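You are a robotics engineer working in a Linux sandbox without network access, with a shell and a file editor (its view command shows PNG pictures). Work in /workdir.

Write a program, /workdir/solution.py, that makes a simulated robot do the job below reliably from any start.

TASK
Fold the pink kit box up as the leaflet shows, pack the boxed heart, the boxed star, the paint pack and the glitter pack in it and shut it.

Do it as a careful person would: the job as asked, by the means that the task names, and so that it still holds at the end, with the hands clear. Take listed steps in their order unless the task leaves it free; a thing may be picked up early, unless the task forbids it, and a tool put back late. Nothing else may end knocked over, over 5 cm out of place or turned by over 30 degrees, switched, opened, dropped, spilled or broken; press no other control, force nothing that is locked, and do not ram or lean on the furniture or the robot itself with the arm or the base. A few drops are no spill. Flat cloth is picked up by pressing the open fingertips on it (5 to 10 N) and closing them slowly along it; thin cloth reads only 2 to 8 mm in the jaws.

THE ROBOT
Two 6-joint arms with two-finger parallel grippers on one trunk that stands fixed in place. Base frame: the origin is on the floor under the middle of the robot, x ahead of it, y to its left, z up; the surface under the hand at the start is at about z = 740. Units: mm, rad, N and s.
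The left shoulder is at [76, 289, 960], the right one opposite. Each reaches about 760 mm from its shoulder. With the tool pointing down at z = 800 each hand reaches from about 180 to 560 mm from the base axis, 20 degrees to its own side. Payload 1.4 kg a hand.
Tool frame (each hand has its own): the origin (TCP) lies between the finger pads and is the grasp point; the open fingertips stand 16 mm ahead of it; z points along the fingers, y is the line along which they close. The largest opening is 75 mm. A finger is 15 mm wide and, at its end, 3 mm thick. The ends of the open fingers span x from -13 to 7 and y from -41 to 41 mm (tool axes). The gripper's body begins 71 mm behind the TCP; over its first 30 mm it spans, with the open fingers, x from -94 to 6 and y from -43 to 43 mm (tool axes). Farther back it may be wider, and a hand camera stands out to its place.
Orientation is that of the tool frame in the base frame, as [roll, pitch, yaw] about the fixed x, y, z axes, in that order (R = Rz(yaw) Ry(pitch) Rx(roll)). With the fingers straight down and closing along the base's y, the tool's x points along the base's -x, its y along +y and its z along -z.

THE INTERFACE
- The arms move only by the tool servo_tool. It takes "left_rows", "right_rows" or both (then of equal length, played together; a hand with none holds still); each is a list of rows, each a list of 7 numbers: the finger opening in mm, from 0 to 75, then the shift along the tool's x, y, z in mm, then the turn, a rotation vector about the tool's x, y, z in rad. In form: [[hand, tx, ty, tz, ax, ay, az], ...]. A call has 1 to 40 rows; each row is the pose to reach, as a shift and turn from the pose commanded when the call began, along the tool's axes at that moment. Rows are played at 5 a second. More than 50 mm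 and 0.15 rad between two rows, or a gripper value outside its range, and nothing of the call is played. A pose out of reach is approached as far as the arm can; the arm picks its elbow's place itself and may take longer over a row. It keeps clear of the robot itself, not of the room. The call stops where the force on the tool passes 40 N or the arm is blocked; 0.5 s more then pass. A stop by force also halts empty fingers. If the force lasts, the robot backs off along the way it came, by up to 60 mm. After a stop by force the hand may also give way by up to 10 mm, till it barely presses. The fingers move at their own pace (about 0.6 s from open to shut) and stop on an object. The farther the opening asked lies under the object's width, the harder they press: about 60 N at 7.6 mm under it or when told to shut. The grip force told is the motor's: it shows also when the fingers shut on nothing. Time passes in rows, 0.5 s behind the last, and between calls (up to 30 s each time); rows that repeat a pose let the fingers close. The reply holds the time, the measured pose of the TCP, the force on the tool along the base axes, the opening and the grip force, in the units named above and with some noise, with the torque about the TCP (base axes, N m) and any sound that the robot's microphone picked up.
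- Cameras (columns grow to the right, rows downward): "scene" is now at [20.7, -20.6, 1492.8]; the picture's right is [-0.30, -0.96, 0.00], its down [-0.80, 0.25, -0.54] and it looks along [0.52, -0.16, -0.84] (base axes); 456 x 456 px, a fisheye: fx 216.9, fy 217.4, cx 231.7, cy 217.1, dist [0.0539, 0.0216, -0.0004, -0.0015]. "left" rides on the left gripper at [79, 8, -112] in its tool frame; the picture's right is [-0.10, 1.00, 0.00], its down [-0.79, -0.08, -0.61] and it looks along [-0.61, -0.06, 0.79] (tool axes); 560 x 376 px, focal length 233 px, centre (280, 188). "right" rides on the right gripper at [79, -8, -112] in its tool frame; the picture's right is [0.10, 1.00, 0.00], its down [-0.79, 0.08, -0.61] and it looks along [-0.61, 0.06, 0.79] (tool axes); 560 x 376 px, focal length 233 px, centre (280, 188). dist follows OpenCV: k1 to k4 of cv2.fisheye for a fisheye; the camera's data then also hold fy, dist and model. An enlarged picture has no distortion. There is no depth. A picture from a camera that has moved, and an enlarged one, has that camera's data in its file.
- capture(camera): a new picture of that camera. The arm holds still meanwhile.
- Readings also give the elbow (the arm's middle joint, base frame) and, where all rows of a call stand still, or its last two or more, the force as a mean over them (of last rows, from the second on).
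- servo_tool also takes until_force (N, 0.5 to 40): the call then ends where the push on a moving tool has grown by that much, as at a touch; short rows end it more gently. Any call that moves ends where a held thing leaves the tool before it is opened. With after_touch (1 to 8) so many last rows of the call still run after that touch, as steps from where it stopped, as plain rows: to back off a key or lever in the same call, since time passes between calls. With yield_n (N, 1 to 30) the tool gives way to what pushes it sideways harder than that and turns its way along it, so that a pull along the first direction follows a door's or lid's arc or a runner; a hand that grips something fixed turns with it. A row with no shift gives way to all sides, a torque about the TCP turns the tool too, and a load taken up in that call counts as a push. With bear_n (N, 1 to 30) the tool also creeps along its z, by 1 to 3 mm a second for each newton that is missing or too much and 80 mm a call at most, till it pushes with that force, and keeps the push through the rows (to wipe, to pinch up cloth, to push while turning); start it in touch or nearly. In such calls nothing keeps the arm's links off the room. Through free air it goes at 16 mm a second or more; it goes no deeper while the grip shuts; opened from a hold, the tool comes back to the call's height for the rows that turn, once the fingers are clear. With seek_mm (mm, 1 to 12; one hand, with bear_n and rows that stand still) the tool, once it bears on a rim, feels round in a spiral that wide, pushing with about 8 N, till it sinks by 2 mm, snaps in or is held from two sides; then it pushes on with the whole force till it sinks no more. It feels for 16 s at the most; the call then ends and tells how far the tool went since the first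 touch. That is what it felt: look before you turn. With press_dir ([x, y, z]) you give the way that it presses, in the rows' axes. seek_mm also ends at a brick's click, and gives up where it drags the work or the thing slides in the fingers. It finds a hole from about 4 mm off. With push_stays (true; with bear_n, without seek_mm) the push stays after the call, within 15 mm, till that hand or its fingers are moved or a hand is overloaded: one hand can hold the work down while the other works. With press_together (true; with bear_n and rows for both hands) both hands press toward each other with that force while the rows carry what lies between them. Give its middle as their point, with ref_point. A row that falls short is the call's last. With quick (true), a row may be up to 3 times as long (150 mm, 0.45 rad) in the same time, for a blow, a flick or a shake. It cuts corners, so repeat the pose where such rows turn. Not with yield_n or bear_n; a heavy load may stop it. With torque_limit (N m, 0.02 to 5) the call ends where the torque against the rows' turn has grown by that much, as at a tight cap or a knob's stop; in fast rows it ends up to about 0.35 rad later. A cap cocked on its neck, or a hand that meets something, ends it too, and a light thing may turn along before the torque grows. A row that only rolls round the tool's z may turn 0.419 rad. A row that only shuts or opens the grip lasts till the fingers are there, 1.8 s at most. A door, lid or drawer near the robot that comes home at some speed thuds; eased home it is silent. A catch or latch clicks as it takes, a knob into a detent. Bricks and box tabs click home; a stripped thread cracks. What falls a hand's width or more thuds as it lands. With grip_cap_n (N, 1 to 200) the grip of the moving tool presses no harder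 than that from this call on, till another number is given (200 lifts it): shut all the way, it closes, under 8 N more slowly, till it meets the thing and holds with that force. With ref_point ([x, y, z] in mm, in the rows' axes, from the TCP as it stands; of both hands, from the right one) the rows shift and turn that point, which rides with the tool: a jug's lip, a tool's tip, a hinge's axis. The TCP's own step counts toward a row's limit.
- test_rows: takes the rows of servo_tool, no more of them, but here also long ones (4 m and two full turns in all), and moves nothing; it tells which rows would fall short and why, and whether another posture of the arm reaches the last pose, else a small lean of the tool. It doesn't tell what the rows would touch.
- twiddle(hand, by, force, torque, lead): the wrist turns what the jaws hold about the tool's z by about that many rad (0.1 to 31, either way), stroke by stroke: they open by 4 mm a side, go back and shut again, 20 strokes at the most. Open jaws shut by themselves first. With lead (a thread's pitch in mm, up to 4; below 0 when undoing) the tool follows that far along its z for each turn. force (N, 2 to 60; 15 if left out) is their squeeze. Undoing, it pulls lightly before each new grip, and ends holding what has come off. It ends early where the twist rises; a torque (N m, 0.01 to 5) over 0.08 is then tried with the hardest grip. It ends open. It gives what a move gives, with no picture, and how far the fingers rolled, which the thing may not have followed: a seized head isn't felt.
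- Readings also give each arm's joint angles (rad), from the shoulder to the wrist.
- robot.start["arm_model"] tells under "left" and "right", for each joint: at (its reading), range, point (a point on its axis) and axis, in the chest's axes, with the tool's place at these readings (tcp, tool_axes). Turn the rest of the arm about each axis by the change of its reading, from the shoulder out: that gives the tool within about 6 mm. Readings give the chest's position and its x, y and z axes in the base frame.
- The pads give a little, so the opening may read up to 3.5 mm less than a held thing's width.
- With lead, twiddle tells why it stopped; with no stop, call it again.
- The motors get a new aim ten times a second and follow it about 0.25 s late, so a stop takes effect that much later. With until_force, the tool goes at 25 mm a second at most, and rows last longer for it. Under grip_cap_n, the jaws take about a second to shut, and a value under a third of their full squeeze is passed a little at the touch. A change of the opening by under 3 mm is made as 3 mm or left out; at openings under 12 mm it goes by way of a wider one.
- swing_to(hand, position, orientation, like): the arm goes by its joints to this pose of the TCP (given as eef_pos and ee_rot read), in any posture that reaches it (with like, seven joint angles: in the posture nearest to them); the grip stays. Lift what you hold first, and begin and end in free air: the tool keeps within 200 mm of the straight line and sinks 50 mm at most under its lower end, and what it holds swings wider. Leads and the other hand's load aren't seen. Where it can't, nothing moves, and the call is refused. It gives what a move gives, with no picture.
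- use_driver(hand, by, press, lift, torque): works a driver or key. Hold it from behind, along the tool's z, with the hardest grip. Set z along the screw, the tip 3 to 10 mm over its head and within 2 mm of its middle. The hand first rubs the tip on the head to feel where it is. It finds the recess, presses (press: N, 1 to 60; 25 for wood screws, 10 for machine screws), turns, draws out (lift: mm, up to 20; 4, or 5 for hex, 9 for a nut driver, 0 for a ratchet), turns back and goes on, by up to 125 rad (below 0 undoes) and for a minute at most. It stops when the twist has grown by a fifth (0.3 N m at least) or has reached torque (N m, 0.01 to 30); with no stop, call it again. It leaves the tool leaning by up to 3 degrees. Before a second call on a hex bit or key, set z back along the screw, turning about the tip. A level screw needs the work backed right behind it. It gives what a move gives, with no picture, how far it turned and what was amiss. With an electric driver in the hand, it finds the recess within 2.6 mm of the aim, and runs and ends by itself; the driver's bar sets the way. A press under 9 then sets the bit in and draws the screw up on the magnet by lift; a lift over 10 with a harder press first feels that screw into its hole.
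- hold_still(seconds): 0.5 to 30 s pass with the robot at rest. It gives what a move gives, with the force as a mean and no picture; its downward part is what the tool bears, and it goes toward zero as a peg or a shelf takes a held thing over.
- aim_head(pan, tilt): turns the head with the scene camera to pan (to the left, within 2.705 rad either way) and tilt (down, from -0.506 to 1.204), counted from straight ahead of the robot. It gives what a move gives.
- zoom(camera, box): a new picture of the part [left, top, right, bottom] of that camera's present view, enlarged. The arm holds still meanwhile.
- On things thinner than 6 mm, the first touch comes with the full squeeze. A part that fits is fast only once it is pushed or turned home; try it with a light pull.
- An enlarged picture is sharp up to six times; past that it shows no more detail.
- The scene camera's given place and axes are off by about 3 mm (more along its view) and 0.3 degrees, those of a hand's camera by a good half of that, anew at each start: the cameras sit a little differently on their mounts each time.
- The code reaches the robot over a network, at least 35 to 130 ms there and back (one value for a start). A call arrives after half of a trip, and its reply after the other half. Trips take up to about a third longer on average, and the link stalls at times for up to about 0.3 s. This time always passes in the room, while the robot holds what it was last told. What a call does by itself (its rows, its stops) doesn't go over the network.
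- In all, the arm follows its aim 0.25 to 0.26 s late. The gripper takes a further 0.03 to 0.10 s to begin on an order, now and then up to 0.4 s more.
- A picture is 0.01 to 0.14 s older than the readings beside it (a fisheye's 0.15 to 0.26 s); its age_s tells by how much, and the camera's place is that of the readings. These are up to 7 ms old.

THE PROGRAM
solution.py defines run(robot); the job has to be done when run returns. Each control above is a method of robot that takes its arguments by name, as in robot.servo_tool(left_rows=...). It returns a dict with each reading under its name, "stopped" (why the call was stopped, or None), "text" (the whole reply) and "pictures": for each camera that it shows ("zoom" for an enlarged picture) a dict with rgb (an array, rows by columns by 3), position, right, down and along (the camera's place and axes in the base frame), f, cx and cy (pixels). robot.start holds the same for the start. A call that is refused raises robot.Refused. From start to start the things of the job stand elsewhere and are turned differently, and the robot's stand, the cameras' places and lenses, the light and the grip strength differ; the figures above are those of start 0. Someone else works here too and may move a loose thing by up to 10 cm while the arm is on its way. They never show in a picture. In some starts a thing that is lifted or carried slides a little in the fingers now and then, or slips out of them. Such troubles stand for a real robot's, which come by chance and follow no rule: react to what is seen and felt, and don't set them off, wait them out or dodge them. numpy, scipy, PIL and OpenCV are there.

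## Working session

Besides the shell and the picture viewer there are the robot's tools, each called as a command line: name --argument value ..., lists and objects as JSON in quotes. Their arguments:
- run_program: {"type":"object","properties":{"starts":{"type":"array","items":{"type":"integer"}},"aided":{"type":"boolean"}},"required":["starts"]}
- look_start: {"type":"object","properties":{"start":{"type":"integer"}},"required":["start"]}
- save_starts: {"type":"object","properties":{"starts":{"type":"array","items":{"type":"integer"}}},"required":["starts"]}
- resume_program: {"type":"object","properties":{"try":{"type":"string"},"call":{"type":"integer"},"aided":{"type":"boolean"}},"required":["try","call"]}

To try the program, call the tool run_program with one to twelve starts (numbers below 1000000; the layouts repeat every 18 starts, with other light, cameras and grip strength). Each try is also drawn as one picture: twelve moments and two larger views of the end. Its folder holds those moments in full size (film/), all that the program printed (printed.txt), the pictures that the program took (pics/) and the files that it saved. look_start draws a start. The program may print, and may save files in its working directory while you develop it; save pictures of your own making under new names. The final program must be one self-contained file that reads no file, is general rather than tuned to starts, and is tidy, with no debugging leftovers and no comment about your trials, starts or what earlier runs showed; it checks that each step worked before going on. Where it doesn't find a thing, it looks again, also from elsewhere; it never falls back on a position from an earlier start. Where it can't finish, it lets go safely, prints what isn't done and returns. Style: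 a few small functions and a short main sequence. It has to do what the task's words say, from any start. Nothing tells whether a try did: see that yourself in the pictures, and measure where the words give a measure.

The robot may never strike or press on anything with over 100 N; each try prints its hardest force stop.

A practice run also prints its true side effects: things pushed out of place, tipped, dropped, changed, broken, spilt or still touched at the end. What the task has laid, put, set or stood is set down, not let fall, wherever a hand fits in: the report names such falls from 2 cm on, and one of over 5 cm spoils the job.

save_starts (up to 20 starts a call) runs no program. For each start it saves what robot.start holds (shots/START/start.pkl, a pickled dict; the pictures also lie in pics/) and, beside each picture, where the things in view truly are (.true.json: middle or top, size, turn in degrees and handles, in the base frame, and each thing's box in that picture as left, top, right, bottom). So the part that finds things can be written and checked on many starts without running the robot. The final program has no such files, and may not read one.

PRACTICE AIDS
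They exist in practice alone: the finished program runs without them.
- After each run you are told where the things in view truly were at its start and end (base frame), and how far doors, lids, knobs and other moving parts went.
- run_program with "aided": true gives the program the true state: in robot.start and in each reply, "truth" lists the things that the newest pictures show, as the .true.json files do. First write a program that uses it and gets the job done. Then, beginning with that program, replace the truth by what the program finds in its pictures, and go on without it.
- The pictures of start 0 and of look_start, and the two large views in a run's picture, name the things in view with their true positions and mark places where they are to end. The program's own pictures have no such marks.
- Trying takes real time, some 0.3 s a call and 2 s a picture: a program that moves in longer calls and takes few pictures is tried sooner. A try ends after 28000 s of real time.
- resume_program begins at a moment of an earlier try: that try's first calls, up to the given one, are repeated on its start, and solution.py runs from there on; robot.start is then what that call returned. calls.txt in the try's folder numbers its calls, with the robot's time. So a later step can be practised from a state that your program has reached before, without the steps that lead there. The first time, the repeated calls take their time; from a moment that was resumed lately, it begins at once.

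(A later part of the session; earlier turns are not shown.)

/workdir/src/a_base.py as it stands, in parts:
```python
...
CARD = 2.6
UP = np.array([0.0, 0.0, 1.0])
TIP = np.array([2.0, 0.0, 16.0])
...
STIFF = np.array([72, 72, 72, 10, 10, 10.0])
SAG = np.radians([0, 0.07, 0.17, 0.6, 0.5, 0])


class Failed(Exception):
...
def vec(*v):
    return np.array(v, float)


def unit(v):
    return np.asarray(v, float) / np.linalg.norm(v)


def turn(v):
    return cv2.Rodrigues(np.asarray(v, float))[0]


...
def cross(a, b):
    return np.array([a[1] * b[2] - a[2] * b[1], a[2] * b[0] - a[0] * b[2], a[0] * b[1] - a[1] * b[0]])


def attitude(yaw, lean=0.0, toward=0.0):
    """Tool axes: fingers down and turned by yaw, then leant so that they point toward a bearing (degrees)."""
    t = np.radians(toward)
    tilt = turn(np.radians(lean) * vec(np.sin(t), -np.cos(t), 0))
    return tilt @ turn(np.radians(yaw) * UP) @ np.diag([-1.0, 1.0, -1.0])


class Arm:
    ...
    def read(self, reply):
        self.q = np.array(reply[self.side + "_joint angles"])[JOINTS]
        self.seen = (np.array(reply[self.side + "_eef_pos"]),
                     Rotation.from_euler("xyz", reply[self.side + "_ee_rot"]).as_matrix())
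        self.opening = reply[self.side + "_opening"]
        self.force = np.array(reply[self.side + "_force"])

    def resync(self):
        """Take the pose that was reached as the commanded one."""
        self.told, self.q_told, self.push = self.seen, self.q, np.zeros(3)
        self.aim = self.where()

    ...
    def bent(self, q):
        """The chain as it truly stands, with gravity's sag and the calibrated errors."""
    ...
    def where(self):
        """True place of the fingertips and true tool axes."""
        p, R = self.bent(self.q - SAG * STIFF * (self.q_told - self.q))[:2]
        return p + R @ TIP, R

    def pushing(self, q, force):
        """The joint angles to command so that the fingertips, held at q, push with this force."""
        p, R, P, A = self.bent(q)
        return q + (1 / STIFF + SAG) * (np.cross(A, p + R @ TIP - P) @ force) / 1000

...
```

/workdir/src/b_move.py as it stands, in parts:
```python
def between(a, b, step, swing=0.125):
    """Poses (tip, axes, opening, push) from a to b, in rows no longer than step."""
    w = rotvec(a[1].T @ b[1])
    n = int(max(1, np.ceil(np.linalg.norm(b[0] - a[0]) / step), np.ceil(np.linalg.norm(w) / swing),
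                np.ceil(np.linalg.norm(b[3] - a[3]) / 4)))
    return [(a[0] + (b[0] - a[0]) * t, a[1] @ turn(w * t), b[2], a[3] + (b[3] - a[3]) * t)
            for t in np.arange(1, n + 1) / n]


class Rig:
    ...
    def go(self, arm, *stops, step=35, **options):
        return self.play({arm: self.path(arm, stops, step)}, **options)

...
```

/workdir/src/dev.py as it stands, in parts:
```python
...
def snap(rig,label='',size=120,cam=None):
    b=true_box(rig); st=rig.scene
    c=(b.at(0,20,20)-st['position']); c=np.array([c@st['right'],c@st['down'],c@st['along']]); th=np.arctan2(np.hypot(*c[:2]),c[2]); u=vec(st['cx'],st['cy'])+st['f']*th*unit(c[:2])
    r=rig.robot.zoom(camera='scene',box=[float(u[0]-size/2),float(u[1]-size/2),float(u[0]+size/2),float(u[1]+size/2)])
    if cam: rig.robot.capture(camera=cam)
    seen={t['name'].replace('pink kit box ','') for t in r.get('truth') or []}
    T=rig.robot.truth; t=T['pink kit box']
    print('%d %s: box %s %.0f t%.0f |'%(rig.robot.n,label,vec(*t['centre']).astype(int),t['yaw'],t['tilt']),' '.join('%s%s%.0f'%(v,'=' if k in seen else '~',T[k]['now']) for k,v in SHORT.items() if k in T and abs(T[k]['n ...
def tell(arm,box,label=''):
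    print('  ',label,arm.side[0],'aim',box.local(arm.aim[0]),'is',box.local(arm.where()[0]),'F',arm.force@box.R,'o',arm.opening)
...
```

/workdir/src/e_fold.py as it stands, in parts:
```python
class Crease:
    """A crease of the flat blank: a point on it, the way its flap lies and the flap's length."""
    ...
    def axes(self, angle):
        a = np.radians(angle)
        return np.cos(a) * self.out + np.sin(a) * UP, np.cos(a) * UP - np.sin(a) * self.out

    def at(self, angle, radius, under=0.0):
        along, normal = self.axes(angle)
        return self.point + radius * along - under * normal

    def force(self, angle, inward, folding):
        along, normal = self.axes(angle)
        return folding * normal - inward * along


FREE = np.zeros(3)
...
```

```bash
cd /workdir && cat src/c_see.py src/e_fold.py src/dev.py build.py e1.py e2.py sheet.py
```

```text
BLANK = [[(0, 257.5), (65, 257.5), (77.5, 221), (82.5, 221), (83, 214), (118.5, 200.5), (118.5, 154),
          (104.5, 128.5), (96, 119.5), (89, 115.5)],
         [(90, 111.5), (119, 111.5), (129.5, 91.5), (129.5, 59), (131.5, 58.5), (131.5, -58.5), (129.5, -59),
          (129.5, -97), (119, -116), (90, -116)],
         [(83.2, -116), (81, -156), (65.5, -156), (63, -159.3), (33, -159.3), (30, -156), (0, -156)]]


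class Frame:
    """The box's place on the table: x to its right side, y toward its lid, z up from the table."""

    def __init__(self, x, y, yaw):
        self.origin, self.yaw, self.R = vec(x, y, TABLE), yaw, turn(yaw * UP)

    def at(self, *p):
        return self.origin + self.R @ vec(*p)

    def local(self, p):
        return (p - self.origin) @ self.R


class View:
    """A picture with its camera."""

    def __init__(self, picture):
        self.rgb = picture["rgb"]
        self.eye = np.array(picture["position"], float)
        self.R = Rotation.from_matrix(np.array([picture[k] for k in ("right", "down", "along")]).T).as_matrix()
        self.f, self.centre = picture["f"], vec(picture["cx"], picture["cy"]) - 0.5
        log = np.log(cv2.GaussianBlur(self.rgb.astype(np.float32), (0, 0), 0.8) + 8)
        self.pink = log[..., 0] + log[..., 2] - 2 * log[..., 1]

    def project(self, points):
        c = (points - self.eye) @ self.R
        return self.centre + self.f * c[..., :2] / np.maximum(c[..., 2:], 1)


def blank_outline(box):
    points, normals = [], []
    for line in BLANK:
        for a, b in zip(np.array(line), np.array(line[1:])):
            n, d = int(np.linalg.norm(b - a) // 6), unit(b - a)
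            for k in range(n):
                x, y = a + (b - a) * (k + 0.5) / n
                for s in (1, -1):
                    points.append(box.at(s * x, y, CARD))
                    normals.append(box.R @ vec(-s * d[1], d[0], 0))
    return np.array(points), np.array(normals)


def edge_offsets(view, u, n, reach):
    """How far along each normal the picture turns from pink to wood, and whether it does."""
    s = np.arange(-reach - 2, reach + 2.01, 0.5)
    q = u[:, None] + s[None, :, None] * n[:, None]
    v = map_coordinates(view.pink, [q[..., 1], q[..., 0]], order=1, cval=np.nan)
    s, rows = s[4:-4], np.arange(len(u))
    step = np.nan_to_num(np.where((v[:, :-8] > 0.15) & (v[:, 8:] < -0.1), v[:, :-8] - v[:, 8:], 0))
    slope = np.nan_to_num(v[:, 2:-6] - v[:, 6:-2]) * (step > 0)
    k = np.argmax(slope * (1 - 0.3 * np.abs(s) / reach), 1)
    w = np.maximum(slope - 0.5 * slope[rows, k][:, None], 0) * (np.abs(s - s[k][:, None]) <= 2)
    return (w * s).sum(1) / (w.sum(1) + 1e-9), step[rows, k] > 0.35


def locate_camera(view, box):
    """Moves the view's camera till the flat blank's outline fits; gives the fit's information matrix."""
    points, normals = blank_outline(box)
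    eye0, R0 = view.eye, view.R
    prior = np.diag([1 / 10 ** 2] * 3 + [1 / 60 ** 2] * 3)
    for reach in (35, 30, 25, 18, 12, 8, 5, 4, 3, 3):
        u = view.project(points)
        t = view.project(points + np.cross(UP, normals)) - u
        n = np.c_[t[:, 1], -t[:, 0]] / (np.linalg.norm(t, axis=1)[:, None] + 1e-9)
        n *= np.sign(np.sum(n * (view.project(points + normals) - u), 1))[:, None]
        d, good = edge_offsets(view, u, n, reach)
        if good.sum() < 30:
            return None
        moves = [np.broadcast_to(e, points.shape) for e in np.eye(3)]
        moves += [np.cross(e * 1e-3, points - view.eye) for e in np.eye(3)]
        J = np.array([np.sum((view.project(points - m) - u) * n, 1) for m in moves]).T[good]
        d, x, sofar = d[good], np.zeros(6), np.r_[view.eye - eye0, 1e3 * rotvec(view.R @ R0.T)]
        for _ in range(10):
            w = 1 / ((reach / 5) ** 2 + (d - J @ x) ** 2)
            info = J.T @ (J * w[:, None]) + prior
            x = np.linalg.solve(info, J.T @ (w * d) - prior @ sofar)
        view.eye, view.R = view.eye + x[:3], turn(x[3:] * 1e-3) @ view.R
    return info if np.median(np.abs(d - J @ x)) < 0.5 else None


def hand_view(rig, arm):
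    """A picture of the hand's camera, placed by the calibrated arm."""
    view = View(rig.robot.capture(camera=arm.side)["pictures"][arm.side])
    p0, R0 = arm.seen
    view.mount = R0.T @ (view.eye - p0), R0.T @ view.R
    view.q = arm.q
    view.eye, view.R = camera_pose(arm, view)
    return view


def camera_pose(arm, view):
    p, R = arm.bent(view.q)[:2]
    return p + R @ (view.mount[0] + arm.errors[9:]), R @ view.mount[1]


def fit_errors(arm, fits):
    """Joint offsets, base shift and camera shift that explain where the hand's camera truly was."""
    spread = np.r_[np.radians([0.5, 1, 1, 2, 2, 4]), 8, 8, 8, 1.7, 1.7, 1.7]

    def misses():
        out = []
        for view, info in fits:
            eye, R = camera_pose(arm, view)
            noise = np.linalg.inv(info) + np.diag([0.7 ** 2] * 3 + [3.0 ** 2] * 3)
            out.append(np.linalg.solve(np.linalg.cholesky(noise), np.r_[view.eye - eye, 1e3 * rotvec(view.R @ R.T)]))
        return np.concatenate(out + [arm.errors / spread])

    for _ in range(3):
        r, base, J = misses(), arm.errors, []
        for e in np.diag(spread * 0.01):
            arm.errors = base + e
            J.append((misses() - r) / 0.01)
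        arm.errors = base - spread * np.linalg.lstsq(np.array(J).T, r, rcond=None)[0]
    p, R = arm.bent(arm.q_told)[:2]
    arm.aim = p + R @ TIP, R
    return np.sqrt(np.mean(misses() ** 2))


def calibrate(rig, arm, box):
    s = 1 if arm is rig.right else -1
    fits = []
    for yaw, lean, toward, height in ((20, 10, 180, 150), (-20, 25, 90, 110), (45, 35, 45, 100), (90, 20, 130, 110),
                                      (130, 30, 90, 90), (60, 0, 0, 80), (0, 25, -20, 110)):
        R = attitude(s * yaw, lean, s * toward)
        sight, eye = R @ unit([-0.3, 0, 0.95]), R @ vec(77, 0, -128)
        tip = box.at(0, 20, 0) - sight * (height + eye[2]) / -sight[2] - eye
        try:
            rig.go(arm, (tip, R, 0))
        except Failed as e:
            print(e)
            continue
        view = hand_view(rig, arm)
        info = locate_camera(view, box)
        if info is not None:
            fits.append((view, info))
            rms = fit_errors(arm, fits)
    print(arm.side, len(fits), round(rms, 2), np.degrees(arm.errors[:6]).round(1), arm.errors[6:].round(1))


class Crease:
    """A crease of the flat blank: a point on it, the way its flap lies and the flap's length."""

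    def __init__(self, box, x, y, bearing, length):
        self.point, self.length = box.at(x, y, CARD / 2), length
        self.bearing = np.degrees(box.yaw) + bearing
        self.out = turn(np.radians(self.bearing) * UP)[:, 0]

    def axes(self, angle):
        a = np.radians(angle)
        return np.cos(a) * self.out + np.sin(a) * UP, np.cos(a) * UP - np.sin(a) * self.out

    def at(self, angle, radius, under=0.0):
        along, normal = self.axes(angle)
        return self.point + radius * along - under * normal

    def force(self, angle, inward, folding):
        along, normal = self.axes(angle)
        return folding * normal - inward * along


FREE = np.zeros(3)


def pry(rig, arm, holder, crease, yaw, push=15, rise=26):
    """Pushes a flat flap's edge toward its crease and leads it up, so that it stays off the table."""
    R = attitude(yaw, 4, crease.bearing + 180)
    edge, shove, weight = crease.length + 2.5, -push * crease.out, holder.push
    rig.go(arm, (crease.at(0, edge + 14) + 25 * UP, R, 0))
    rig.go(arm, (crease.at(0, edge + 12, 1.3), R, 0, -1.5 * UP), (crease.at(0, edge, 1.3), R, 0, -2 * UP - 3 * crease.out), step=8)
    rig.both({holder: [(None, None, None, weight - 0.8 * shove)], arm: [(None, None, None, shove - 2 * UP)]})
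    start = arm.where()[0]
    rig.go(arm, (crease.at(rise, edge - 1, 1.3), R, 0, shove + UP), step=7)
    d = arm.where()[0] - start
    print("pried", d @ crease.out, d[2], arm.force @ rig.box.R)
    rig.both({holder: [(None, None, None, weight)],
              arm: [(crease.at(30, edge, 1.3), R, 0, FREE), (crease.at(20, edge + 14),)]})


def fold_flat(rig, arm, crease, yaw, upto=170):
    """Gets a fingertip under a lifted flap and lays the flap over."""
    toward = crease.bearing + 180
    R = attitude(yaw, 30, toward)
    rig.go(arm, (crease.at(0, crease.length + 16, -8), R, 0), (crease.at(0, crease.length + 16, 0), R, 0, -1.5 * UP), step=10)
    way = [(crease.at(0, crease.length - 8, 0),)]
    for a in range(20, upto + 1, 10):
        way.append((crease.at(a, 0.65 * crease.length, 4), attitude(yaw, np.interp(a, [90, 150], [30, 15]), toward), 0,
                    crease.force(a, 0.5, min(3.5, a / 15))))
    rig.go(arm, *way, step=10)
    tell(arm, rig.box); snap(rig, 'over')
    rig.go(arm, (None, None, None, crease.force(170, 0, 9)))
    tell(arm, rig.box); snap(rig, 'pressed')
    rig.robot.hold_still(seconds=3)
    rig.go(arm, *[(crease.at(a, 0.7 * crease.length, 4), None, 0, FREE) for a in (150, 125, 100, 75)],
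           (crease.at(70, crease.length + 25, 10),), step=15)
    snap(rig, 'rest')


# ---------------------------------------------------------------- dev only
import pickle, base64, traceback, zlib
np.set_printoptions(precision=1, suppress=True, linewidth=170)
class Rec:
    def __init__(s,robot,n0=0):
        s.r=robot; s.start=robot.start; s.Refused=robot.Refused; s.log=[('start',{},robot.start)]; s.n=n0; s.truth={}; s.cps={}; s.note(robot.start)
    def note(s,r):
        for t in r.get('truth') or []: s.truth[t['name'].replace('pink kit box ','')]=t
    def __getattr__(s,n):
        f=getattr(s.r,n)
        def call(**k):
            r=f(**k); s.n+=1; s.log.append((n,k,r)); s.note(r); r['told']={a.side:a.q_told for a in s.rig.arms}; r['n']=s.n
            if n=='servo_tool':
                x=[l for l in r['text'].split('\n') if not l.startswith(('left_','right_','chest','head','time')) and 'joints allow' not in l]
                if x: print('  [%d]'%s.n,' | '.join(x)[:260])
            return r
        return call
    def save(s):
        pickle.dump(s.log,open('log.pkl','wb')); pickle.dump(s.cps,open('cps.pkl','wb'))
SHORT={'left side':'LS','right side':'RS','left front ear':'LF','right front ear':'RF','left back ear':'LB','right back ear':'RB','front wall':'FW','wall top':'WT','inner wall':'IW','back wall':'BW','lid':'LID','left lid wing':'LW','right lid wing':'RW','lid flap':'FL'}
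def true_box(rig):
    t=rig.robot.truth['pink kit box']; return Frame(t['centre'][0],t['centre'][1],np.radians(t['yaw']))
def snap(rig,label='',size=120,cam=None):
    b=true_box(rig); st=rig.scene
    c=(b.at(0,20,20)-st['position']); c=np.array([c@st['right'],c@st['down'],c@st['along']]); th=np.arctan2(np.hypot(*c[:2]),c[2]); u=vec(st['cx'],st['cy'])+st['f']*th*unit(c[:2])
    r=rig.robot.zoom(camera='scene',box=[float(u[0]-size/2),float(u[1]-size/2),float(u[0]+size/2),float(u[1]+size/2)])
    if cam: rig.robot.capture(camera=cam)
    seen={t['name'].replace('pink kit box ','') for t in r.get('truth') or []}
    T=rig.robot.truth; t=T['pink kit box']
    print('%d %s: box %s %.0f t%.0f |'%(rig.robot.n,label,vec(*t['centre']).astype(int),t['yaw'],t['tilt']),' '.join('%s%s%.0f'%(v,'=' if k in seen else '~',T[k]['now']) for k,v in SHORT.items() if k in T and abs(T[k]['now'])>1))
def tell(arm,box,label=''):
    print('  ',label,arm.side[0],'aim',box.local(arm.aim[0]),'is',box.local(arm.where()[0]),'F',arm.force@box.R,'o',arm.opening)
def checkpoint(rig,name):
    d={k:v for k,v in rig.__dict__.items() if k!='robot'}
    rig.robot.cps[name]=(rig.robot.n,rig.robot.truth.copy(),pickle.dumps(plain(d)))
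def plain(o,memo=None):
    memo={} if memo is None else memo
    if id(o) in memo: return memo[id(o)]
    if type(o).__name__ in('Arm','Frame','View'):
        memo[id(o)]=r={'__c':type(o).__name__}; r.update({k:plain(v,memo) for k,v in o.__dict__.items()}); return r
    if isinstance(o,dict): return {k:plain(v,memo) for k,v in o.items() if not(isinstance(k,str) and k=='rgb')}
    if isinstance(o,(list,tuple)): return type(o)(plain(v,memo) for v in o)
    return o
def unplain(o,memo):
    if id(o) in memo: return memo[id(o)]
    if isinstance(o,dict) and '__c' in o:
        memo[id(o)]=r=object.__new__(globals()[o['__c']]); r.__dict__.update({k:unplain(v,memo) for k,v in o.items() if k!='__c'}); return r
    if isinstance(o,dict): return {k:unplain(v,memo) for k,v in o.items()}
    if isinstance(o,(list,tuple)): return type(o)(unplain(v,memo) for v in o)
    return o
def run(robot):
    if RESUME:
        n,truth,d=pickle.loads(base64.b64decode(RESUME)); robot=Rec(robot,n); robot.truth={**truth,**robot.truth}
        rig=object.__new__(Rig); rig.__dict__.update(unplain(pickle.loads(d),{})); rig.robot=robot
    else:
        robot=Rec(robot); rig=Rig(robot)
    robot.rig=rig
    for a in rig.arms: a.__dict__.setdefault('push',np.zeros(3))
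    try: experiment(rig)
    except Exception: print(traceback.format_exc()[-700:])
    finally:
        robot.save(); print('cps',{k:v[0] for k,v in robot.cps.items()})
def now(rig,*names):
    rig.robot.capture(camera='scene'); return [rig.robot.truth[n]['now'] for n in names]
"""build.py exp.py [run checkpoint] -> solution.py (dev build)"""
import sys,glob,pickle,base64
s=''.join(open(f).read() for f in sorted(glob.glob('src/?_*.py')))+open('src/dev.py').read()+open(sys.argv[1]).read()
res=None
if len(sys.argv)>2:
    cp=pickle.load(open(glob.glob(f'runs/{sys.argv[2]}*/cps.pkl')[0],'rb'))[sys.argv[3]]; res=base64.b64encode(pickle.dumps(cp)).decode(); print('resume at call',cp[0])
s+=f'\nRESUME={res!r}\n'
compile(s,'solution.py','exec'); open('solution.py','w').write(s)
def prep(rig):
    L,R=rig.arms
    rig.both({L:[(vec(330,330,950),attitude(0),0)],R:[(vec(330,-330,950),attitude(0),0)]})
    rig.robot.aim_head(pan=0.0,tilt=1.1); rig.scene=rig.robot.capture(camera='scene')['pictures']['scene']
    rig.box=true_box(rig)
    for a,s in((R,-1),(L,1)):
        calibrate(rig,a,rig.box); rig.go(a,(vec(330,s*280,900),attitude(0),0))
    checkpoint(rig,'cal')
def experiment(rig):
    if not RESUME: prep(rig)
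    L,R=rig.arms; b=rig.box
    RL=attitude(-45,30,-90); RR=attitude(0,35,90)
    rig.both({L:[(b.at(-30,0,40),RL)],R:[(b.at(145,0,30),RR)]})
    tell(L,b);tell(R,b)
    for z in(10,5,2,0,-2,-4,-6):
        rig.both({L:[(b.at(-30,0,z),)],R:[(b.at(145,0,z),)]},step=10); tell(L,b);tell(R,b)
    checkpoint(rig,'down')
    rig.go(R,(b.at(145,0,-1),))
    for x,z in((135,-1),(131,-1),(128,-1),(126,4),(123,9),(115,9)):
        rig.go(R,(b.at(x,0,z),),step=3); tell(R,b); snap(rig)
    def arc(a,r=30,off=5): 
        a=np.radians(a); return b.at(86.5+r*np.cos(a)+off*np.sin(a),0,1.3+r*np.sin(a)-off*np.cos(a))
    for a in(60,90,120,140):
        rig.go(R,*[(arc(x),) for x in range(40,a+1,10)],step=8); tell(R,b); snap(rig,'to %d'%a)
        rig.go(R,*[(arc(x),) for x in range(a-10,29,-10)],(b.at(120,0,9),),step=8); snap(rig,'rel')
    rig.robot.hold_still(seconds=20); snap(rig,'later')
def experiment(rig):
    L,R=rig.arms; b=rig.box
    for arm,holder,s in((R,L,1),(L,R,-1)):
        c=Crease(b,s*86.5,0,90-90*s,45); y0=np.degrees(b.yaw)+90
        rig.go(holder,(b.at(-s*20,0,70),attitude(y0-s*30,25,y0-s*90),0),(b.at(-s*20,0,3),),(None,None,None,-20*UP))
        pry(rig,arm,holder,c,y0); snap(rig,'gap')
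        rig.go(holder,(None,None,None,-10*UP))
        fold_flat(rig,arm,c,y0)
        rig.go(holder,(b.at(-s*20,0,70),None,None,FREE),(b.at(-s*150,0,80),))
        checkpoint(rig,'side%d'%s)
    snap(rig,'end')
"""sheet.py run [first last] [cols] [px] -> v/s.png of the program's pictures"""
import sys,glob,os
from PIL import Image,ImageDraw
d=glob.glob(f'runs/{sys.argv[1]}*')[0]; a=[int(x) for x in sys.argv[2:]]+[None]*4
fs=[f for f in sorted(glob.glob(d+'/pics/*.png')) if (a[0] or 1)<=int(os.path.basename(f).split('_')[0])<=(a[1] or 9999)]
c=a[2] or 4; px=a[3] or 400
W=Image.new('RGB',(c*px,-(-len(fs)//c)*px))
for i,f in enumerate(fs):
    im=Image.open(f).convert('RGB'); im=im.resize((px,px*im.height//im.width),Image.LANCZOS); ImageDraw.Draw(im).text((3,3),os.path.basename(f)[:-4],fill='yellow'); W.paste(im,(i%c*px,i//c*px))
W.save('v/s.png'); print(len(fs))
```

```bash
cd /workdir && ls runs runs/015* runs/015*/pics start0/pics pics | head -80; cat shots/8/pics/000_scene.true.json | head -c 3500
```

```text
pics:

runs:
002_start9
003_start8
004_start12
004_start8
005_start8
006_start8
007_start8
008_start8
009_start8
010_start8
011_start8
012_start8
013_start8
014_start8
015_start8

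runs/015_start8:
calls.txt
cps.pkl
film
film.png
log.pkl
pics
printed.txt
solution.py

runs/015_start8/pics:
047_zoom.json
047_zoom.png
052_zoom.json
052_zoom.png
055_zoom.json
055_zoom.png
059_zoom.json
059_zoom.png
069_zoom.json
069_zoom.png
074_zoom.json
074_zoom.png
077_zoom.json
077_zoom.png
081_zoom.json
081_zoom.png
083_zoom.json
083_zoom.png

start0/pics:
000_left.json
000_left.png
000_right.json
000_right.png
000_scene.json
000_scene.png
{"time_s": 0.0, "things": [{"name": "pink kit box", "centre": [373.0, 9.0, 741.0], "size": [173.0, 123.0, 3.0], "yaw": -87.0, "tilt": 0, "foot_top_z": [740.0, 743.0], "box": [162, 200, 216, 246]}, {"name": "boxed heart", "centre": [361.0, 209.0, 748.0], "size": [56.0, 46.0, 17.0], "yaw": 75.0, "tilt": 0, "foot_top_z": [740.0, 757.0], "box": [132, 234, 148, 249]}, {"name": "pink kit box inside", "top": [375.0, 9.0, 743.0], "size": [146.0, 86.0], "yaw": -87.0}, {"name": "boxed star", "centre": [572.0, 210.0, 748.0], "size": [56.0, 46.0, 17.0], "yaw": -112.0, "tilt": 0, "foot_top_z": [740.0, 757.0], "box": [123, 191, 138, 204]}, {"name": "paint pack", "centre": [297.0, -260.0, 748.0], "size": [75.0, 26.0, 17.0], "yaw": 64.0, "tilt": 0, "foot_top_z": [740.0, 757.0], "box": [251, 209, 271, 218]}, {"name": "glitter pack", "centre": [399.0, -236.0, 748.0], "size": [40.0, 26.0, 17.0], "yaw": -81.0, "tilt": 0, "foot_top_z": [740.0, 757.0], "box": [239, 189, 251, 200]}, {"name": "pink kit box right front ear", "centre": [292.0, -105.0, 741.0], "handles": [[270.0, -102.0, 741.0]], "moves": "turns", "axis": [-0.05, 1.0, 0.0], "pivot": [321.0, -104.0, 741.0], "now": -0.0, "shut_open": [90.0, 0.0], "box": [216, 222, 230, 239]}, {"name": "pink kit box right side", "centre": [379.0, -100.0, 741.0], "moves": "turns", "axis": [-1.0, -0.05, 0.0],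 "pivot": [378.0, -78.0, 741.0], "now": 0.0, "shut_open": [90.0, 0.0], "box": [204, 197, 227, 226]}, {"name": "pink kit box front wall", "centre": [289.0, 4.0, 741.0], "moves": "turns", "axis": [-0.05, 1.0, 0.0], "pivot": [312.0, 5.0, 741.0], "now": -0.0, "shut_open": [90.0, 0.0], "box": [172, 227, 221, 257]}, {"name": "pink kit box wall top", "centre": [263.0, 3.0, 741.0], "moves": "turns", "axis": [-0.05, 1.0, 0.0], "pivot": [267.0, 3.0, 741.0], "now": -0.0, "shut_open": [90.0, 0.0], "box": [177, 237, 221, 258]}, {"name": "pink kit box inner wall", "centre": [238.0, 2.0, 741.0], "handles": [[224.0, 1.0, 741.0]], "moves": "turns", "axis": [-0.05, 1.0, 0.0], "pivot": [260.0, 3.0, 741.0], "now": 0.0, "shut_open": [90.0, 0.0], "box": [177, 239, 225, 268]}, {"name": "pink kit box right back ear", "centre": [463.0, -96.0, 741.0], "handles": [[481.0, -91.0, 741.0]], "moves": "turns", "axis": [0.05, -1.0, 0.0], "pivot": [437.0, -98.0, 741.0], "now": 0.0, "shut_open": [90.0, 0.0], "box": [200, 188, 214, 200]}, {"name": "pink kit box back wall", "centre": [458.0, 13.0, 741.0], "moves": "turns", "axis": [0.05, -1.0, 0.0], "pivot": [435.0, 12.0, 741.0], "now": -0.0, "shut_open": [90.0, 0.0], "box": [159, 192, 203, 217]}, {"name": "pink kit box right lid wing", "centre": [544.0, -81.0, 741.0], "handles": [[555.0, -93.0, 741.0]], "moves": "turns", "axis": [-1.0, -0.05, 0.0], "pivot": [541.0, -65.0, 741.0], "now": 0.0, "shut_open": [90.0, 0.0], "box": [190, 172, 203, 191]}, {"name": "pink kit box left front ear", "centre": [281.0, 113.0, 741.0], "handles": [[259.0, 103.0, 741.0]], "moves": "turns", "axis": [-0.05, 1.0, 0.0], "pivot": [310.0, 115.0, 741.0], "now": -0.0, "shut_open": [90.0, 0.0], "box": [161, 244, 177, 263]}, {"name": "pink kit box left side", "centre": [368.0, 118.0,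 741.0], "moves": "turns", "axis": [1.0, 0.05, 0.0], "pivot": [369.0, 95.0, 741.0], "now": 0.0, "shut_open": [90.0, 0.0], "box": [152, 218, 172, 249]}]}
```

View /workdir/start0/pics/000_scene.png

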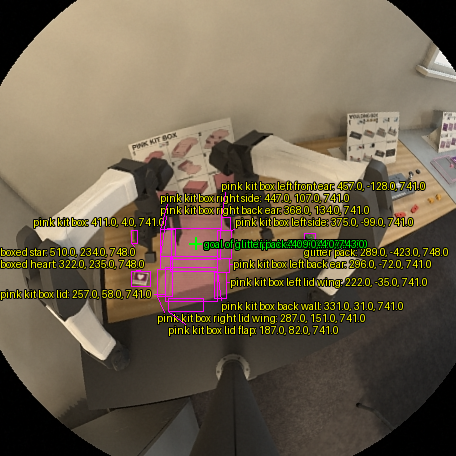

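```bash
cd /workdir && python3 - <<'E'
import re
s=open('src/a_base.py').read()
s=s.replace("self.seen, self.q, np.zeros(3)","self.seen, self.q, FREE")
s=s.replace('''    def pushing(self, q, force):
        """The joint angles to command so that the fingertips, held at q, push with this force."""
        p, R, P, A = self.bent(q)
        return q + (1 / STIFF + SAG) * (np.cross(A, p + R @ TIP - P) @ force) / 1000''','''    def pushing(self, q, push):
        """The joint angles to command so that the fingertips, held at q, give this push."""
        p, R, P, A = self.bent(q)
        return q + (1 / STIFF + SAG) * (np.cross(A, p + R @ TIP - P) @ push[:3] + A @ push[3:]) / 1000''')
s=s.replace("SAG = np.radians([0, 0.07, 0.17, 0.6, 0.5, 0])\n","SAG = np.radians([0, 0.07, 0.17, 0.6, 0.5, 0])\nFREE = np.zeros(6)\n")
s=s.replace('''def attitude(''','''def shove(force, at=(0, 0, 0)):
    """A push: a force and its torque, when it acts so far from the middle of the fingertips."""
    return np.r_[force, cross(at, force)]


def attitude(''')
open('src/a_base.py','w').write(s)
s=open('src/b_move.py').read()
s=s.replace("np.linalg.norm(b[3] - a[3]) / 4","np.linalg.norm(b[3][:3] - a[3][:3]) / 4")
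open('src/b_move.py','w').write(s)
s=open('src/e_fold.py').read()
s=s[:s.index("FREE = np.zeros(3)")].rstrip()+"\n"
s=s.replace("return folding * normal - inward * along","return shove(folding * normal - inward * along)")
open('src/e_fold.py','w').write(s)
s=open('src/dev.py').read()
s=s.replace("for a in rig.arms: a.__dict__.setdefault('push',np.zeros(3))","for a in rig.arms:\n        if len(a.__dict__.get('push',[]))!=6: a.push=FREE")
open('src/dev.py','w').write(s)
E
cat > e3.py <<'E'
def straddle(c,yaw,inner,roll,opening,press,ask=None):
    u=c.axes(roll)[0]
    P=c.point-inner*c.out+CARD/2*UP
    off=(opening/2+1.5)*u
    return P+off,attitude(yaw,roll,c.bearing),opening if ask is None else ask,shove(-press*UP,-off)
def experiment(rig):
    L,R=rig.arms; b=rig.box; y0=np.degrees(b.yaw)+90
    for arm,s,cap in((R,1,8),(L,-1,12)):
        c=Crease(b,s*86.5,0,90-90*s,45); inner=23
        tip,Rr,o,p=straddle(c,y0,inner,-2.5,72,16)
        rig.go(arm,(tip+60*UP,Rr,72),(tip+10*UP,),grip_cap_n=cap)
        rig.go(arm,(tip,),(tip,None,None,shove(-16*UP)),step=5); tell(arm,b,'down'); rig.robot.capture(camera=arm.side)
        def roll(): 
            z=arm.where()[1][:,2]; return round(np.degrees(np.arcsin(z@c.out)),1)
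        print('roll',roll())
        for a in (0,4,10,20,35,50,65):
            d=c.at(a,45)-(c.point-inner*c.out+CARD/2*UP); r=np.degrees(np.arcsin(unit(d)[2])); o=np.linalg.norm(d)-1.5
            rig.go(arm,straddle(c,y0,inner,r-1,o,16,o-6),step=3); tell(arm,b,'a%d r%.0f/%.0f o%.0f'%(a,r,roll(),o)); snap(rig)
        rig.go(arm,(None,None,75)); rig.go(arm,(arm.aim[0]+60*UP,None,None,FREE),(b.at(s*220,0,150),attitude(0))); snap(rig,'rest')
E
python3 build.py e3.py 005 cal
```

```text
resume at call 29
```

resume_program --try "005_start8" --call 29 --aided true

```text
start 8: the program ran to its end; ended at 57 s after 15 calls; force stops 0; side effects: order box is still touched; picture: runs/016_start8/film.png
truly, at the start (base frame, mm): pink kit box middle [373.0, 9.0, 741.0], turned -87.0 degrees; boxed heart middle [361.0, 209.0, 748.0], turned 75.0 degrees; pink kit box inside top [375.0, 9.0, 743.0], turned -87.0 degrees; boxed star middle [572.0, 210.0, 748.0], turned -112.0 degrees; paint pack middle [297.0, -260.0, 748.0], turned 64.0 degrees; glitter pack middle [399.0, -236.0, 748.0], turned -81.0 degrees; pink kit box right front ear middle [292.0, -105.0, 741.0], turned to -0.0 degrees (shut 90.0, open 0.0); pink kit box right side middle [379.0, -100.0, 741.0], turned to 0.0 degrees (shut 90.0, open 0.0); pink kit box front wall middle [289.0, 4.0, 741.0], turned to -0.0 degrees (shut 90.0, open 0.0); pink kit box wall top middle [263.0, 3.0, 741.0], turned to -0.0 degrees (shut 90.0, open 0.0); pink kit box inner wall middle [238.0, 2.0, 741.0], turned to 0.0 degrees (shut 90.0, open 0.0); pink kit box right back ear middle [463.0, -96.0, 741.0], turned to 0.0 degrees (shut 90.0, open 0.0); pink kit box back wall middle [458.0,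 13.0, 741.0], turned to -0.0 degrees (shut 90.0, open 0.0); pink kit box right lid wing middle [544.0, -81.0, 741.0], turned to 0.0 degrees (shut 90.0, open 0.0); pink kit box left front ear middle [281.0, 113.0, 741.0], turned to -0.0 degrees (shut 90.0, open 0.0); pink kit box left side middle [368.0, 118.0, 741.0], turned to 0.0 degrees (shut 90.0, open 0.0)
truly, at the end (base frame, mm): pink kit box middle [374.0, 7.0, 741.0], turned -87.0 degrees; boxed heart middle [361.0, 209.0, 748.0], turned 75.0 degrees; pink kit box inside top [375.0, 7.0, 743.0], turned -87.0 degrees; boxed star middle [572.0, 210.0, 748.0], turned -112.0 degrees; paint pack middle [297.0, -260.0, 748.0], turned 64.0 degrees; glitter pack middle [399.0, -236.0, 748.0], turned -81.0 degrees; pink kit box right side middle [379.0, -102.0, 744.0], turned to 6.4 degrees (shut 90.0, open 0.0); pink kit box right back ear middle [463.0, -97.0, 744.0], turned to 0.1 degrees (shut 90.0, open 0.0); pink kit box right front ear middle [293.0, -106.0, 744.0], turned to -0.0 degrees (shut 90.0, open 0.0); pink kit box back wall middle [458.0, 11.0, 741.0], turned to 0.1 degrees (shut 90.0, open 0.0); pink kit box front wall middle [289.0, 3.0, 742.0], turned to 0.2 degrees (shut 90.0, open 0.0); pink kit box wall top middle [264.0, 1.0, 742.0], turned to -0.0 degrees (shut 90.0, open 0.0); pink kit box inner wall middle [238.0, 0.0, 742.0], turned to -0.0 degrees (shut 90.0, open 0.0); pink kit box right lid wing middle [544.0, -83.0, 742.0], turned to 0.0 degrees (shut 90.0, open 0.0); pink kit box lid middle [537.0, 16.0, 742.0], turned to -0.1 degrees (shut 90.0, open 0.0); pink kit box left side middle [368.0, 116.0, 742.0], turned to 0.0 degrees (shut 90.0, open 0.0)
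truly, parts that move: pink kit box right front ear turns from 90 (shut) to 0 (open) degrees: -0 at the start, -0 to -0 on the way, -0 at the end; pink kit box right side turns from 90 (shut) to 0 (open) degrees: 0 at the start, 0 to 19 on the way, 6.4 at the end; pink kit box front wall turns from 90 (shut) to 0 (open) degrees: -0 at the start, -0 to 0.2 on the way, 0.2 at the end; pink kit box wall top turns from 90 (shut) to 0 (open) degrees: -0 at the start, -0 to -0 on the way, -0 at the end; pink kit box inner wall turns from 90 (shut) to 0 (open) degrees: 0 at the start, 0 to 0 on the way, -0 at the end; pink kit box right back ear turns from 90 (shut) to 0 (open) degrees: 0 at the start, 0 to 0.1 on the way, 0.1 at the end; pink kit box back wall turns from 90 (shut) to 0 (open) degrees: -0 at the start, -0 to 0.2 on the way, 0.1 at the end; pink kit box right lid wing turns from 90 (shut) to 0 (open) degrees: 0 at the start, 0 to 0 on the way, 0 at the end
   down r aim [101.   0.   1.] is [99.1  5.1  5. ] F [-0.8  3.  19.1] o 72.4
roll -2.5
   a0 r-1/-3 o67 r aim [98.2  0.   1.3] is [98.4  3.6  3.9] F [ 0.3 -1.4 17.8] o 66.6
34 : box [374   7 741] -87 t0 | 
   a4 r2/-0 o66 r aim [98.2 -0.   2.9] is [99.6  4.3  5.6] F [ 2.9 -0.5 18.8] o 64.4
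36 : box [374   7 741] -87 t0 | RS=4
   a10 r6/4 o66 r aim [98.  -0.   5.3] is [99.5  3.3  7.3] F [ 2.6 -1.6 17.8] o 64.1
38 : box [374   7 741] -87 t0 | RS=10
   a20 r12/11 o65 r aim [97.  -0.   9.2] is [99.2  3.8 11.9] F [ 2.3 -0.4 18.2] o 60.5
40 : box [374   7 741] -87 t0 | RS=19
   a35 r22/21 o63 r aim [94.3 -0.  14.6] is [96.   3.1 16.5] F [ 1.6 -0.4 18.4] o 55.4
42 : box [374   7 741] -87 t0 | RS=6
   a50 r33/32 o60 r aim [90.4  0.  19.1] is [93.3  2.3 22. ] F [ 3.4 -2.4 18.1] o 55.3
44 : box [374   7 741] -87 t0 | RS=6
 call last):
  File "solution.py", line 418, in run
    try: experiment(rig)
         ~~~~~~~~~~^^^^^
  File "solution.py", line 441, in experiment
    rig.go(arm,straddle(c,y0,inner,r-1,o,16,o-6),step=3); tell(arm,b,'a%d r%.0f/%.0f o%.0f'%(a,r,roll(),o)); snap(rig)
    ~~~~~~^^^^^^^^^^^^^^^^^^^^^^^^^^^^^^^^^^^^^^^^^^^^^^
  File "solution.py", line 186, in go
    return self.play({arm: self.path(arm, stops, step)}, **options)
                           ~~~~~~~~~^^^^^^^^^^^^^^^^^^
  File "solution.py", line 155, in path
    raise Failed(f"the {arm.side} hand does not reach {tip.round()} {q.round(2)}")
<run_path>.Failed: the right hand does not reach [378. -78. 761.] [0.8 1.4 0.6 1.5 2.1 0.7]

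cps {}
```

```bash
cd /workdir && python3 sheet.py 016 1 999 4 400
```

```text
7
```

View /workdir/v/s.png

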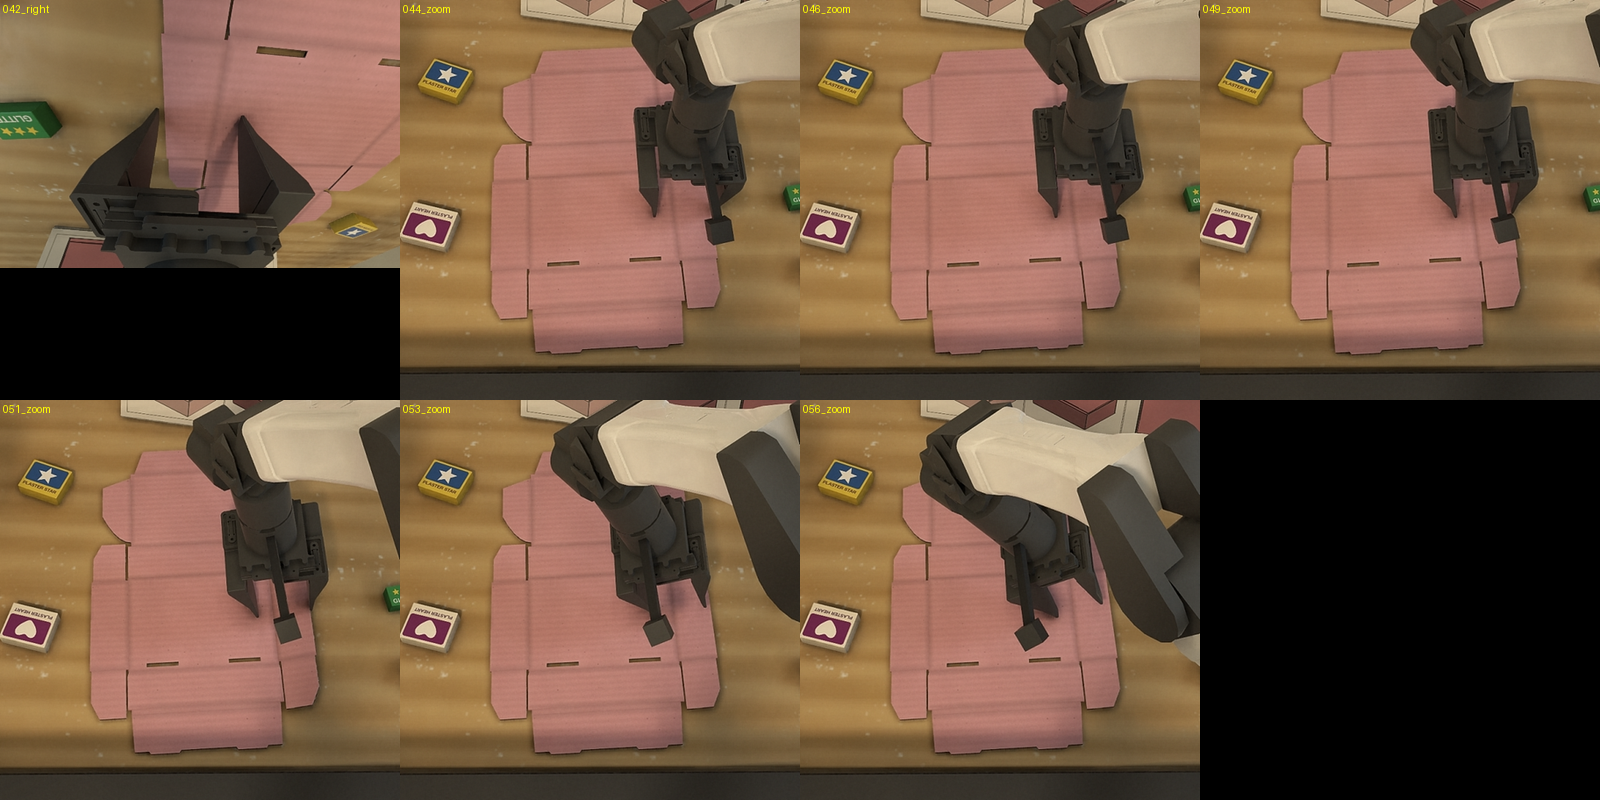

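```bash
cd /workdir && python3 - <<'E'
import pickle,numpy as np
L=pickle.load(open('runs/016_start8/log.pkl','rb'))
for n,k,r in L:
    if n=='servo_tool': print(r['n'],r['time_s'],len(k['right_rows']),round(k['right_rows'][-1][0],1),r['right_opening'],r['right_grip_force'],r['right_force'],r['right_ft_torque'])
s=pickle.load(open('shots/8/start.pkl','rb'))
print(np.round(s['arm_model']['right']['range'],2).tolist())
E
cat > e3.py <<'E'
def straddle(c,yaw,inner,roll,opening,press,ask=None,tilt=0):
    u=c.axes(roll)[0]
    P=c.point-inner*c.out+CARD/2*UP
    off=(opening/2+1.5)*u
    R=attitude(yaw,roll,c.bearing)@turn(vec(0,np.radians(tilt),0))
    return P+off,R,opening if ask is None else ask,shove(-press*UP,-off)
def experiment(rig):
    L,R=rig.arms; b=rig.box; y0=np.degrees(b.yaw)+90
    for arm,s,cap,press,stages in((R,1,13,27,(40,)),(L,-1,10,22,(22,45))):
        c=Crease(b,s*86.5,0,90-90*s,45); inner=23
        tip,Rr,o,p=straddle(c,y0,inner,-2.5,73,16)
        rig.go(arm,(tip+60*UP,Rr,73),(tip+10*UP,),grip_cap_n=cap)
        for top in stages:
            rig.go(arm,(tip,Rr,73,shove(-6*UP)),(tip,None,None,shove(-press*UP)),step=5); tell(arm,b,'down')
            way=[]
            for a in [0,0]+list(range(4,top+1,4)):
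                d=c.at(a,45)-(c.point-inner*c.out+CARD/2*UP); r=np.degrees(np.arcsin(unit(d)[2])); o=np.linalg.norm(d)-1.5
                way.append(straddle(c,y0,inner,r-1,o,press,o-7))
            rig.go(arm,*way); tell(arm,b,'up o%.1f'%o); snap(rig)
            rig.go(arm,(None,None,75)); snap(rig,'open')
        rig.go(arm,(arm.aim[0]+60*UP,None,None,FREE),(b.at(s*220,0,150),attitude(0))); snap(rig,'rest')
E
python3 build.py e3.py 005 cal
```

```text
30 46.0 9 72.0 72.4 0.2 [1.9, 0.3, 0.6] [0.0, 0.06, -0.01]
31 47.9 6 72.0 72.4 0.1 [3.0, 1.0, 19.1] [0.05, 0.11, -0.01]
33 49.0 1 60.5 66.6 12.9 [-1.4, -0.4, 17.8] [0.67, 0.19, 0.01]
35 50.1 1 60.4 64.4 10.0 [-0.3, -2.9, 18.8] [0.76, 0.09, 0.06]
37 51.1 1 60.1 64.1 8.4 [-1.5, -2.7, 17.8] [0.81, 0.09, 0.02]
39 53.1 2 59.3 60.5 7.0 [-0.3, -2.3, 18.2] [0.7, 0.08, -0.03]
41 55.0 3 57.2 55.4 0.0 [-0.3, -1.6, 18.4] [0.46, 0.06, -0.05]
43 56.5 3 54.1 55.3 0.1 [-2.2, -3.5, 18.1] [0.36, 0.02, -0.05]
[[-2.58, 3.02], [-1.54, 2.06], [0.0, 0.0], [0.03, 3.05], [-1.54, 1.54], [0.03, 3.11], [-2.06, 2.06]]
resume at call 29
```

resume_program --try "005_start8" --call 29 --aided true

```text
start 8: the program ran to its end; ended at 75 s after 21 calls; force stops 0; side effects: none; picture: runs/017_start8/film.png
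truly, at the start (base frame, mm): pink kit box middle [373.0, 9.0, 741.0], turned -87.0 degrees; boxed heart middle [361.0, 209.0, 748.0], turned 75.0 degrees; pink kit box inside top [375.0, 9.0, 743.0], turned -87.0 degrees; boxed star middle [572.0, 210.0, 748.0], turned -112.0 degrees; paint pack middle [297.0, -260.0, 748.0], turned 64.0 degrees; glitter pack middle [399.0, -236.0, 748.0], turned -81.0 degrees; pink kit box right front ear middle [292.0, -105.0, 741.0], turned to -0.0 degrees (shut 90.0, open 0.0); pink kit box right side middle [379.0, -100.0, 741.0], turned to 0.0 degrees (shut 90.0, open 0.0); pink kit box front wall middle [289.0, 4.0, 741.0], turned to -0.0 degrees (shut 90.0, open 0.0); pink kit box wall top middle [263.0, 3.0, 741.0], turned to -0.0 degrees (shut 90.0, open 0.0); pink kit box inner wall middle [238.0, 2.0, 741.0], turned to 0.0 degrees (shut 90.0, open 0.0); pink kit box right back ear middle [463.0, -96.0, 741.0], turned to 0.0 degrees (shut 90.0, open 0.0); pink kit box back wall middle [458.0, 13.0, 741.0], turned to -0.0 degrees (shut 90.0, open 0.0); pink kit box right lid wing middle [544.0, -81.0, 741.0], turned to 0.0 degrees (shut 90.0, open 0.0); pink kit box left front ear middle [281.0, 113.0, 741.0], turned to -0.0 degrees (shut 90.0, open 0.0); pink kit box left side middle [368.0, 118.0, 741.0], turned to 0.0 degrees (shut 90.0, open 0.0)
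truly, at the end (base frame, mm): pink kit box middle [374.0, 8.0, 741.0], turned -87.0 degrees; boxed heart middle [361.0, 209.0, 748.0], turned 75.0 degrees; pink kit box inside top [375.0, 8.0, 743.0], turned -87.0 degrees; boxed star middle [572.0, 210.0, 748.0], turned -112.0 degrees; paint pack middle [297.0, -260.0, 748.0], turned 64.0 degrees; glitter pack middle [399.0, -236.0, 748.0], turned -81.0 degrees; pink kit box right side middle [380.0, -100.0, 748.0], turned to 15.7 degrees (shut 90.0, open 0.0); pink kit box left side middle [368.0, 117.0, 742.0], turned to 0.6 degrees (shut 90.0, open 0.0); pink kit box right back ear middle [463.0, -95.0, 748.0], turned to 0.3 degrees (shut 90.0, open 0.0); pink kit box right front ear middle [293.0, -105.0, 748.0], turned to -0.0 degrees (shut 90.0, open 0.0); pink kit box left back ear middle [451.0, 122.0, 742.0], turned to 0.1 degrees (shut 90.0, open 0.0); pink kit box left front ear middle [281.0, 112.0, 742.0], turned to 0.1 degrees (shut 90.0, open 0.0); pink kit box right lid wing middle [545.0, -81.0, 742.0], turned to -0.0 degrees (shut 90.0, open 0.0); pink kit box left lid wing middle [534.0, 116.0, 742.0], turned to 0.0 degrees (shut 90.0, open 0.0); pink kit box back wall middle [458.0, 13.0, 742.0], turned to 0.0 degrees (shut 90.0, open 0.0); pink kit box front wall middle [290.0, 4.0, 742.0], turned to 0.1 degrees (shut 90.0, open 0.0)
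truly, parts that move: pink kit box right front ear turns from 90 (shut) to 0 (open) degrees: -0 at the start, -0 to -0 on the way, -0 at the end; pink kit box right side turns from 90 (shut) to 0 (open) degrees: 0 at the start, 0 to 40.3 on the way, 15.7 at the end; pink kit box front wall turns from 90 (shut) to 0 (open) degrees: -0 at the start, -0 to 0.1 on the way, 0.1 at the end; pink kit box wall top turns from 90 (shut) to 0 (open) degrees: -0 at the start, -0 to -0 on the way, -0 at the end; pink kit box inner wall turns from 90 (shut) to 0 (open) degrees: 0 at the start, 0 to 0 on the way, -0 at the end; pink kit box right back ear turns from 90 (shut) to 0 (open) degrees: 0 at the start, 0 to 0.3 on the way, 0.3 at the end; pink kit box back wall turns from 90 (shut) to 0 (open) degrees: -0 at the start, -0 to 0.3 on the way, 0 at the end; pink kit box right lid wing turns from 90 (shut) to 0 (open) degrees: 0 at the start, 0 to 0 on the way, -0 at the end
   down r aim [101.5  -0.    0.9] is [103.    0.8   2. ] F [-0.5 -0.1 29.6] o 72.2
   up o62.3 r aim [93.2 -0.  16.2] is [93.5  1.3 21.5] F [ 1.4  0.2 30.6] o 60.9
33 : box [374   7 741] -87 t0 | RS=40
35 open: box [374   7 741] -87 t0 | RS=16
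37 rest: box [374   7 741] -87 t0 | RS=16
   down l aim [-101.5    0.     0.9] is [-101.     3.2    4.3] F [ 0.8  1.3 25.9] o 72.4
   up o65.3 l aim [-97.    0.    9.2] is [-94.3   1.7  10.8] F [-1.9 -0.6 23.9] o 58.5
41 : box [374   8 741] -87 t0 | RS=16
43 open: box [374   8 741] -87 t0 | RS=16
   down l aim [-101.5    0.     0.9] is [-103.9    1.4    3.6] F [ 0.4  2.4 24.9] o 74.8
   up o61.5 l aim [-92.1  -0.   17.4] is [-92.2   0.7  19.9] F [ 0.6  1.5 23.7] o 54.6
46 : box [374   9 741] -87 t0 | RS=16
48 open: box [374   9 741] -87 t0 | RS=16
50 rest: box [374   8 741] -87 t0 | RS=16
cps {}
```

```bash
cd /workdir && cat > lg.py <<'E'
import pickle,numpy as np,sys,glob
L=pickle.load(open(glob.glob(f'runs/{sys.argv[1]}*/log.pkl')[0],'rb'))
a,b=int(sys.argv[2]),int(sys.argv[3])
for n,k,r in L[1:]:
    if n=='servo_tool' and a<=r['n']<=b:
        for s in('left','right'):
            if s+'_rows' in k: print(r['n'],s[0],r['time_s'],len(k[s+'_rows']),round(k[s+'_rows'][-1][0],1),r[s+'_opening'],r[s+'_grip_force'],r[s+'_force'],r[s+'_ft_torque'],np.degrees(r[s+'_ee_rot']).round(1))
E
python3 lg.py 017 0 99; python3 sheet.py 017 1 999 4 400
```

```text
30 r 46.0 9 73.0 72.4 0.2 [1.2, 0.1, 0.6] [-0.01, 0.06, -0.01] [ 177.5    1.5 -171.1]
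31 r 48.3 8 73.0 72.2 0.1 [-0.1, 0.5, 29.6] [-0.19, 0.07, 0.08] [ 178.2    0.5 -171. ]
32 r 52.0 12 55.3 60.9 9.3 [0.3, -1.4, 30.6] [0.79, 0.02, -0.07] [-156.    -2.  -171.6]
34 r 53.2 1 75.0 73.4 0.0 [0.9, -0.6, 31.4] [0.95, 0.04, -0.03] [-154.3   -1.9 -171.3]
36 r 56.5 12 75.0 74.8 0.0 [0.5, 1.0, -0.9] [-0.02, -0.02, -0.06] [-179.7    0.9 -174. ]
38 l 59.1 8 73.0 72.6 0.2 [0.7, 0.0, 1.0] [0.04, 0.04, -0.04] [-174.2    1.1 -174.3]
39 l 61.1 6 73.0 72.4 0.1 [1.3, -0.7, 25.9] [0.36, 0.15, -0.09] [-175.2    0.4 -174.3]
40 l 63.2 7 58.3 58.5 0.0 [-0.7, 1.9, 23.9] [-0.67, 0.01, -0.06] [ 172.6    0.4 -173.7]
42 l 64.4 1 75.0 74.5 0.1 [0.7, 1.9, 25.4] [-0.76, 0.04, 0.02] [ 170.9    0.2 -173.7]
44 l 66.9 8 73.0 74.8 0.0 [2.4, -0.3, 24.9] [0.2, 0.09, -0.04] [-175.4    0.3 -174. ]
45 l 70.8 13 54.5 54.6 0.0 [1.5, -0.5, 23.7] [-0.38, 0.09, 0.05] [ 155.7    1.2 -173.2]
47 l 72.0 1 75.0 73.4 0.1 [0.8, -0.3, 26.1] [-0.56, 0.01, 0.01] [ 153.9    1.2 -173.7]
49 l 75.1 11 75.0 74.6 0.1 [4.3, -1.2, 0.2] [0.01, 0.06, 0.03] [-177.2    1.5 -177.1]
8
```

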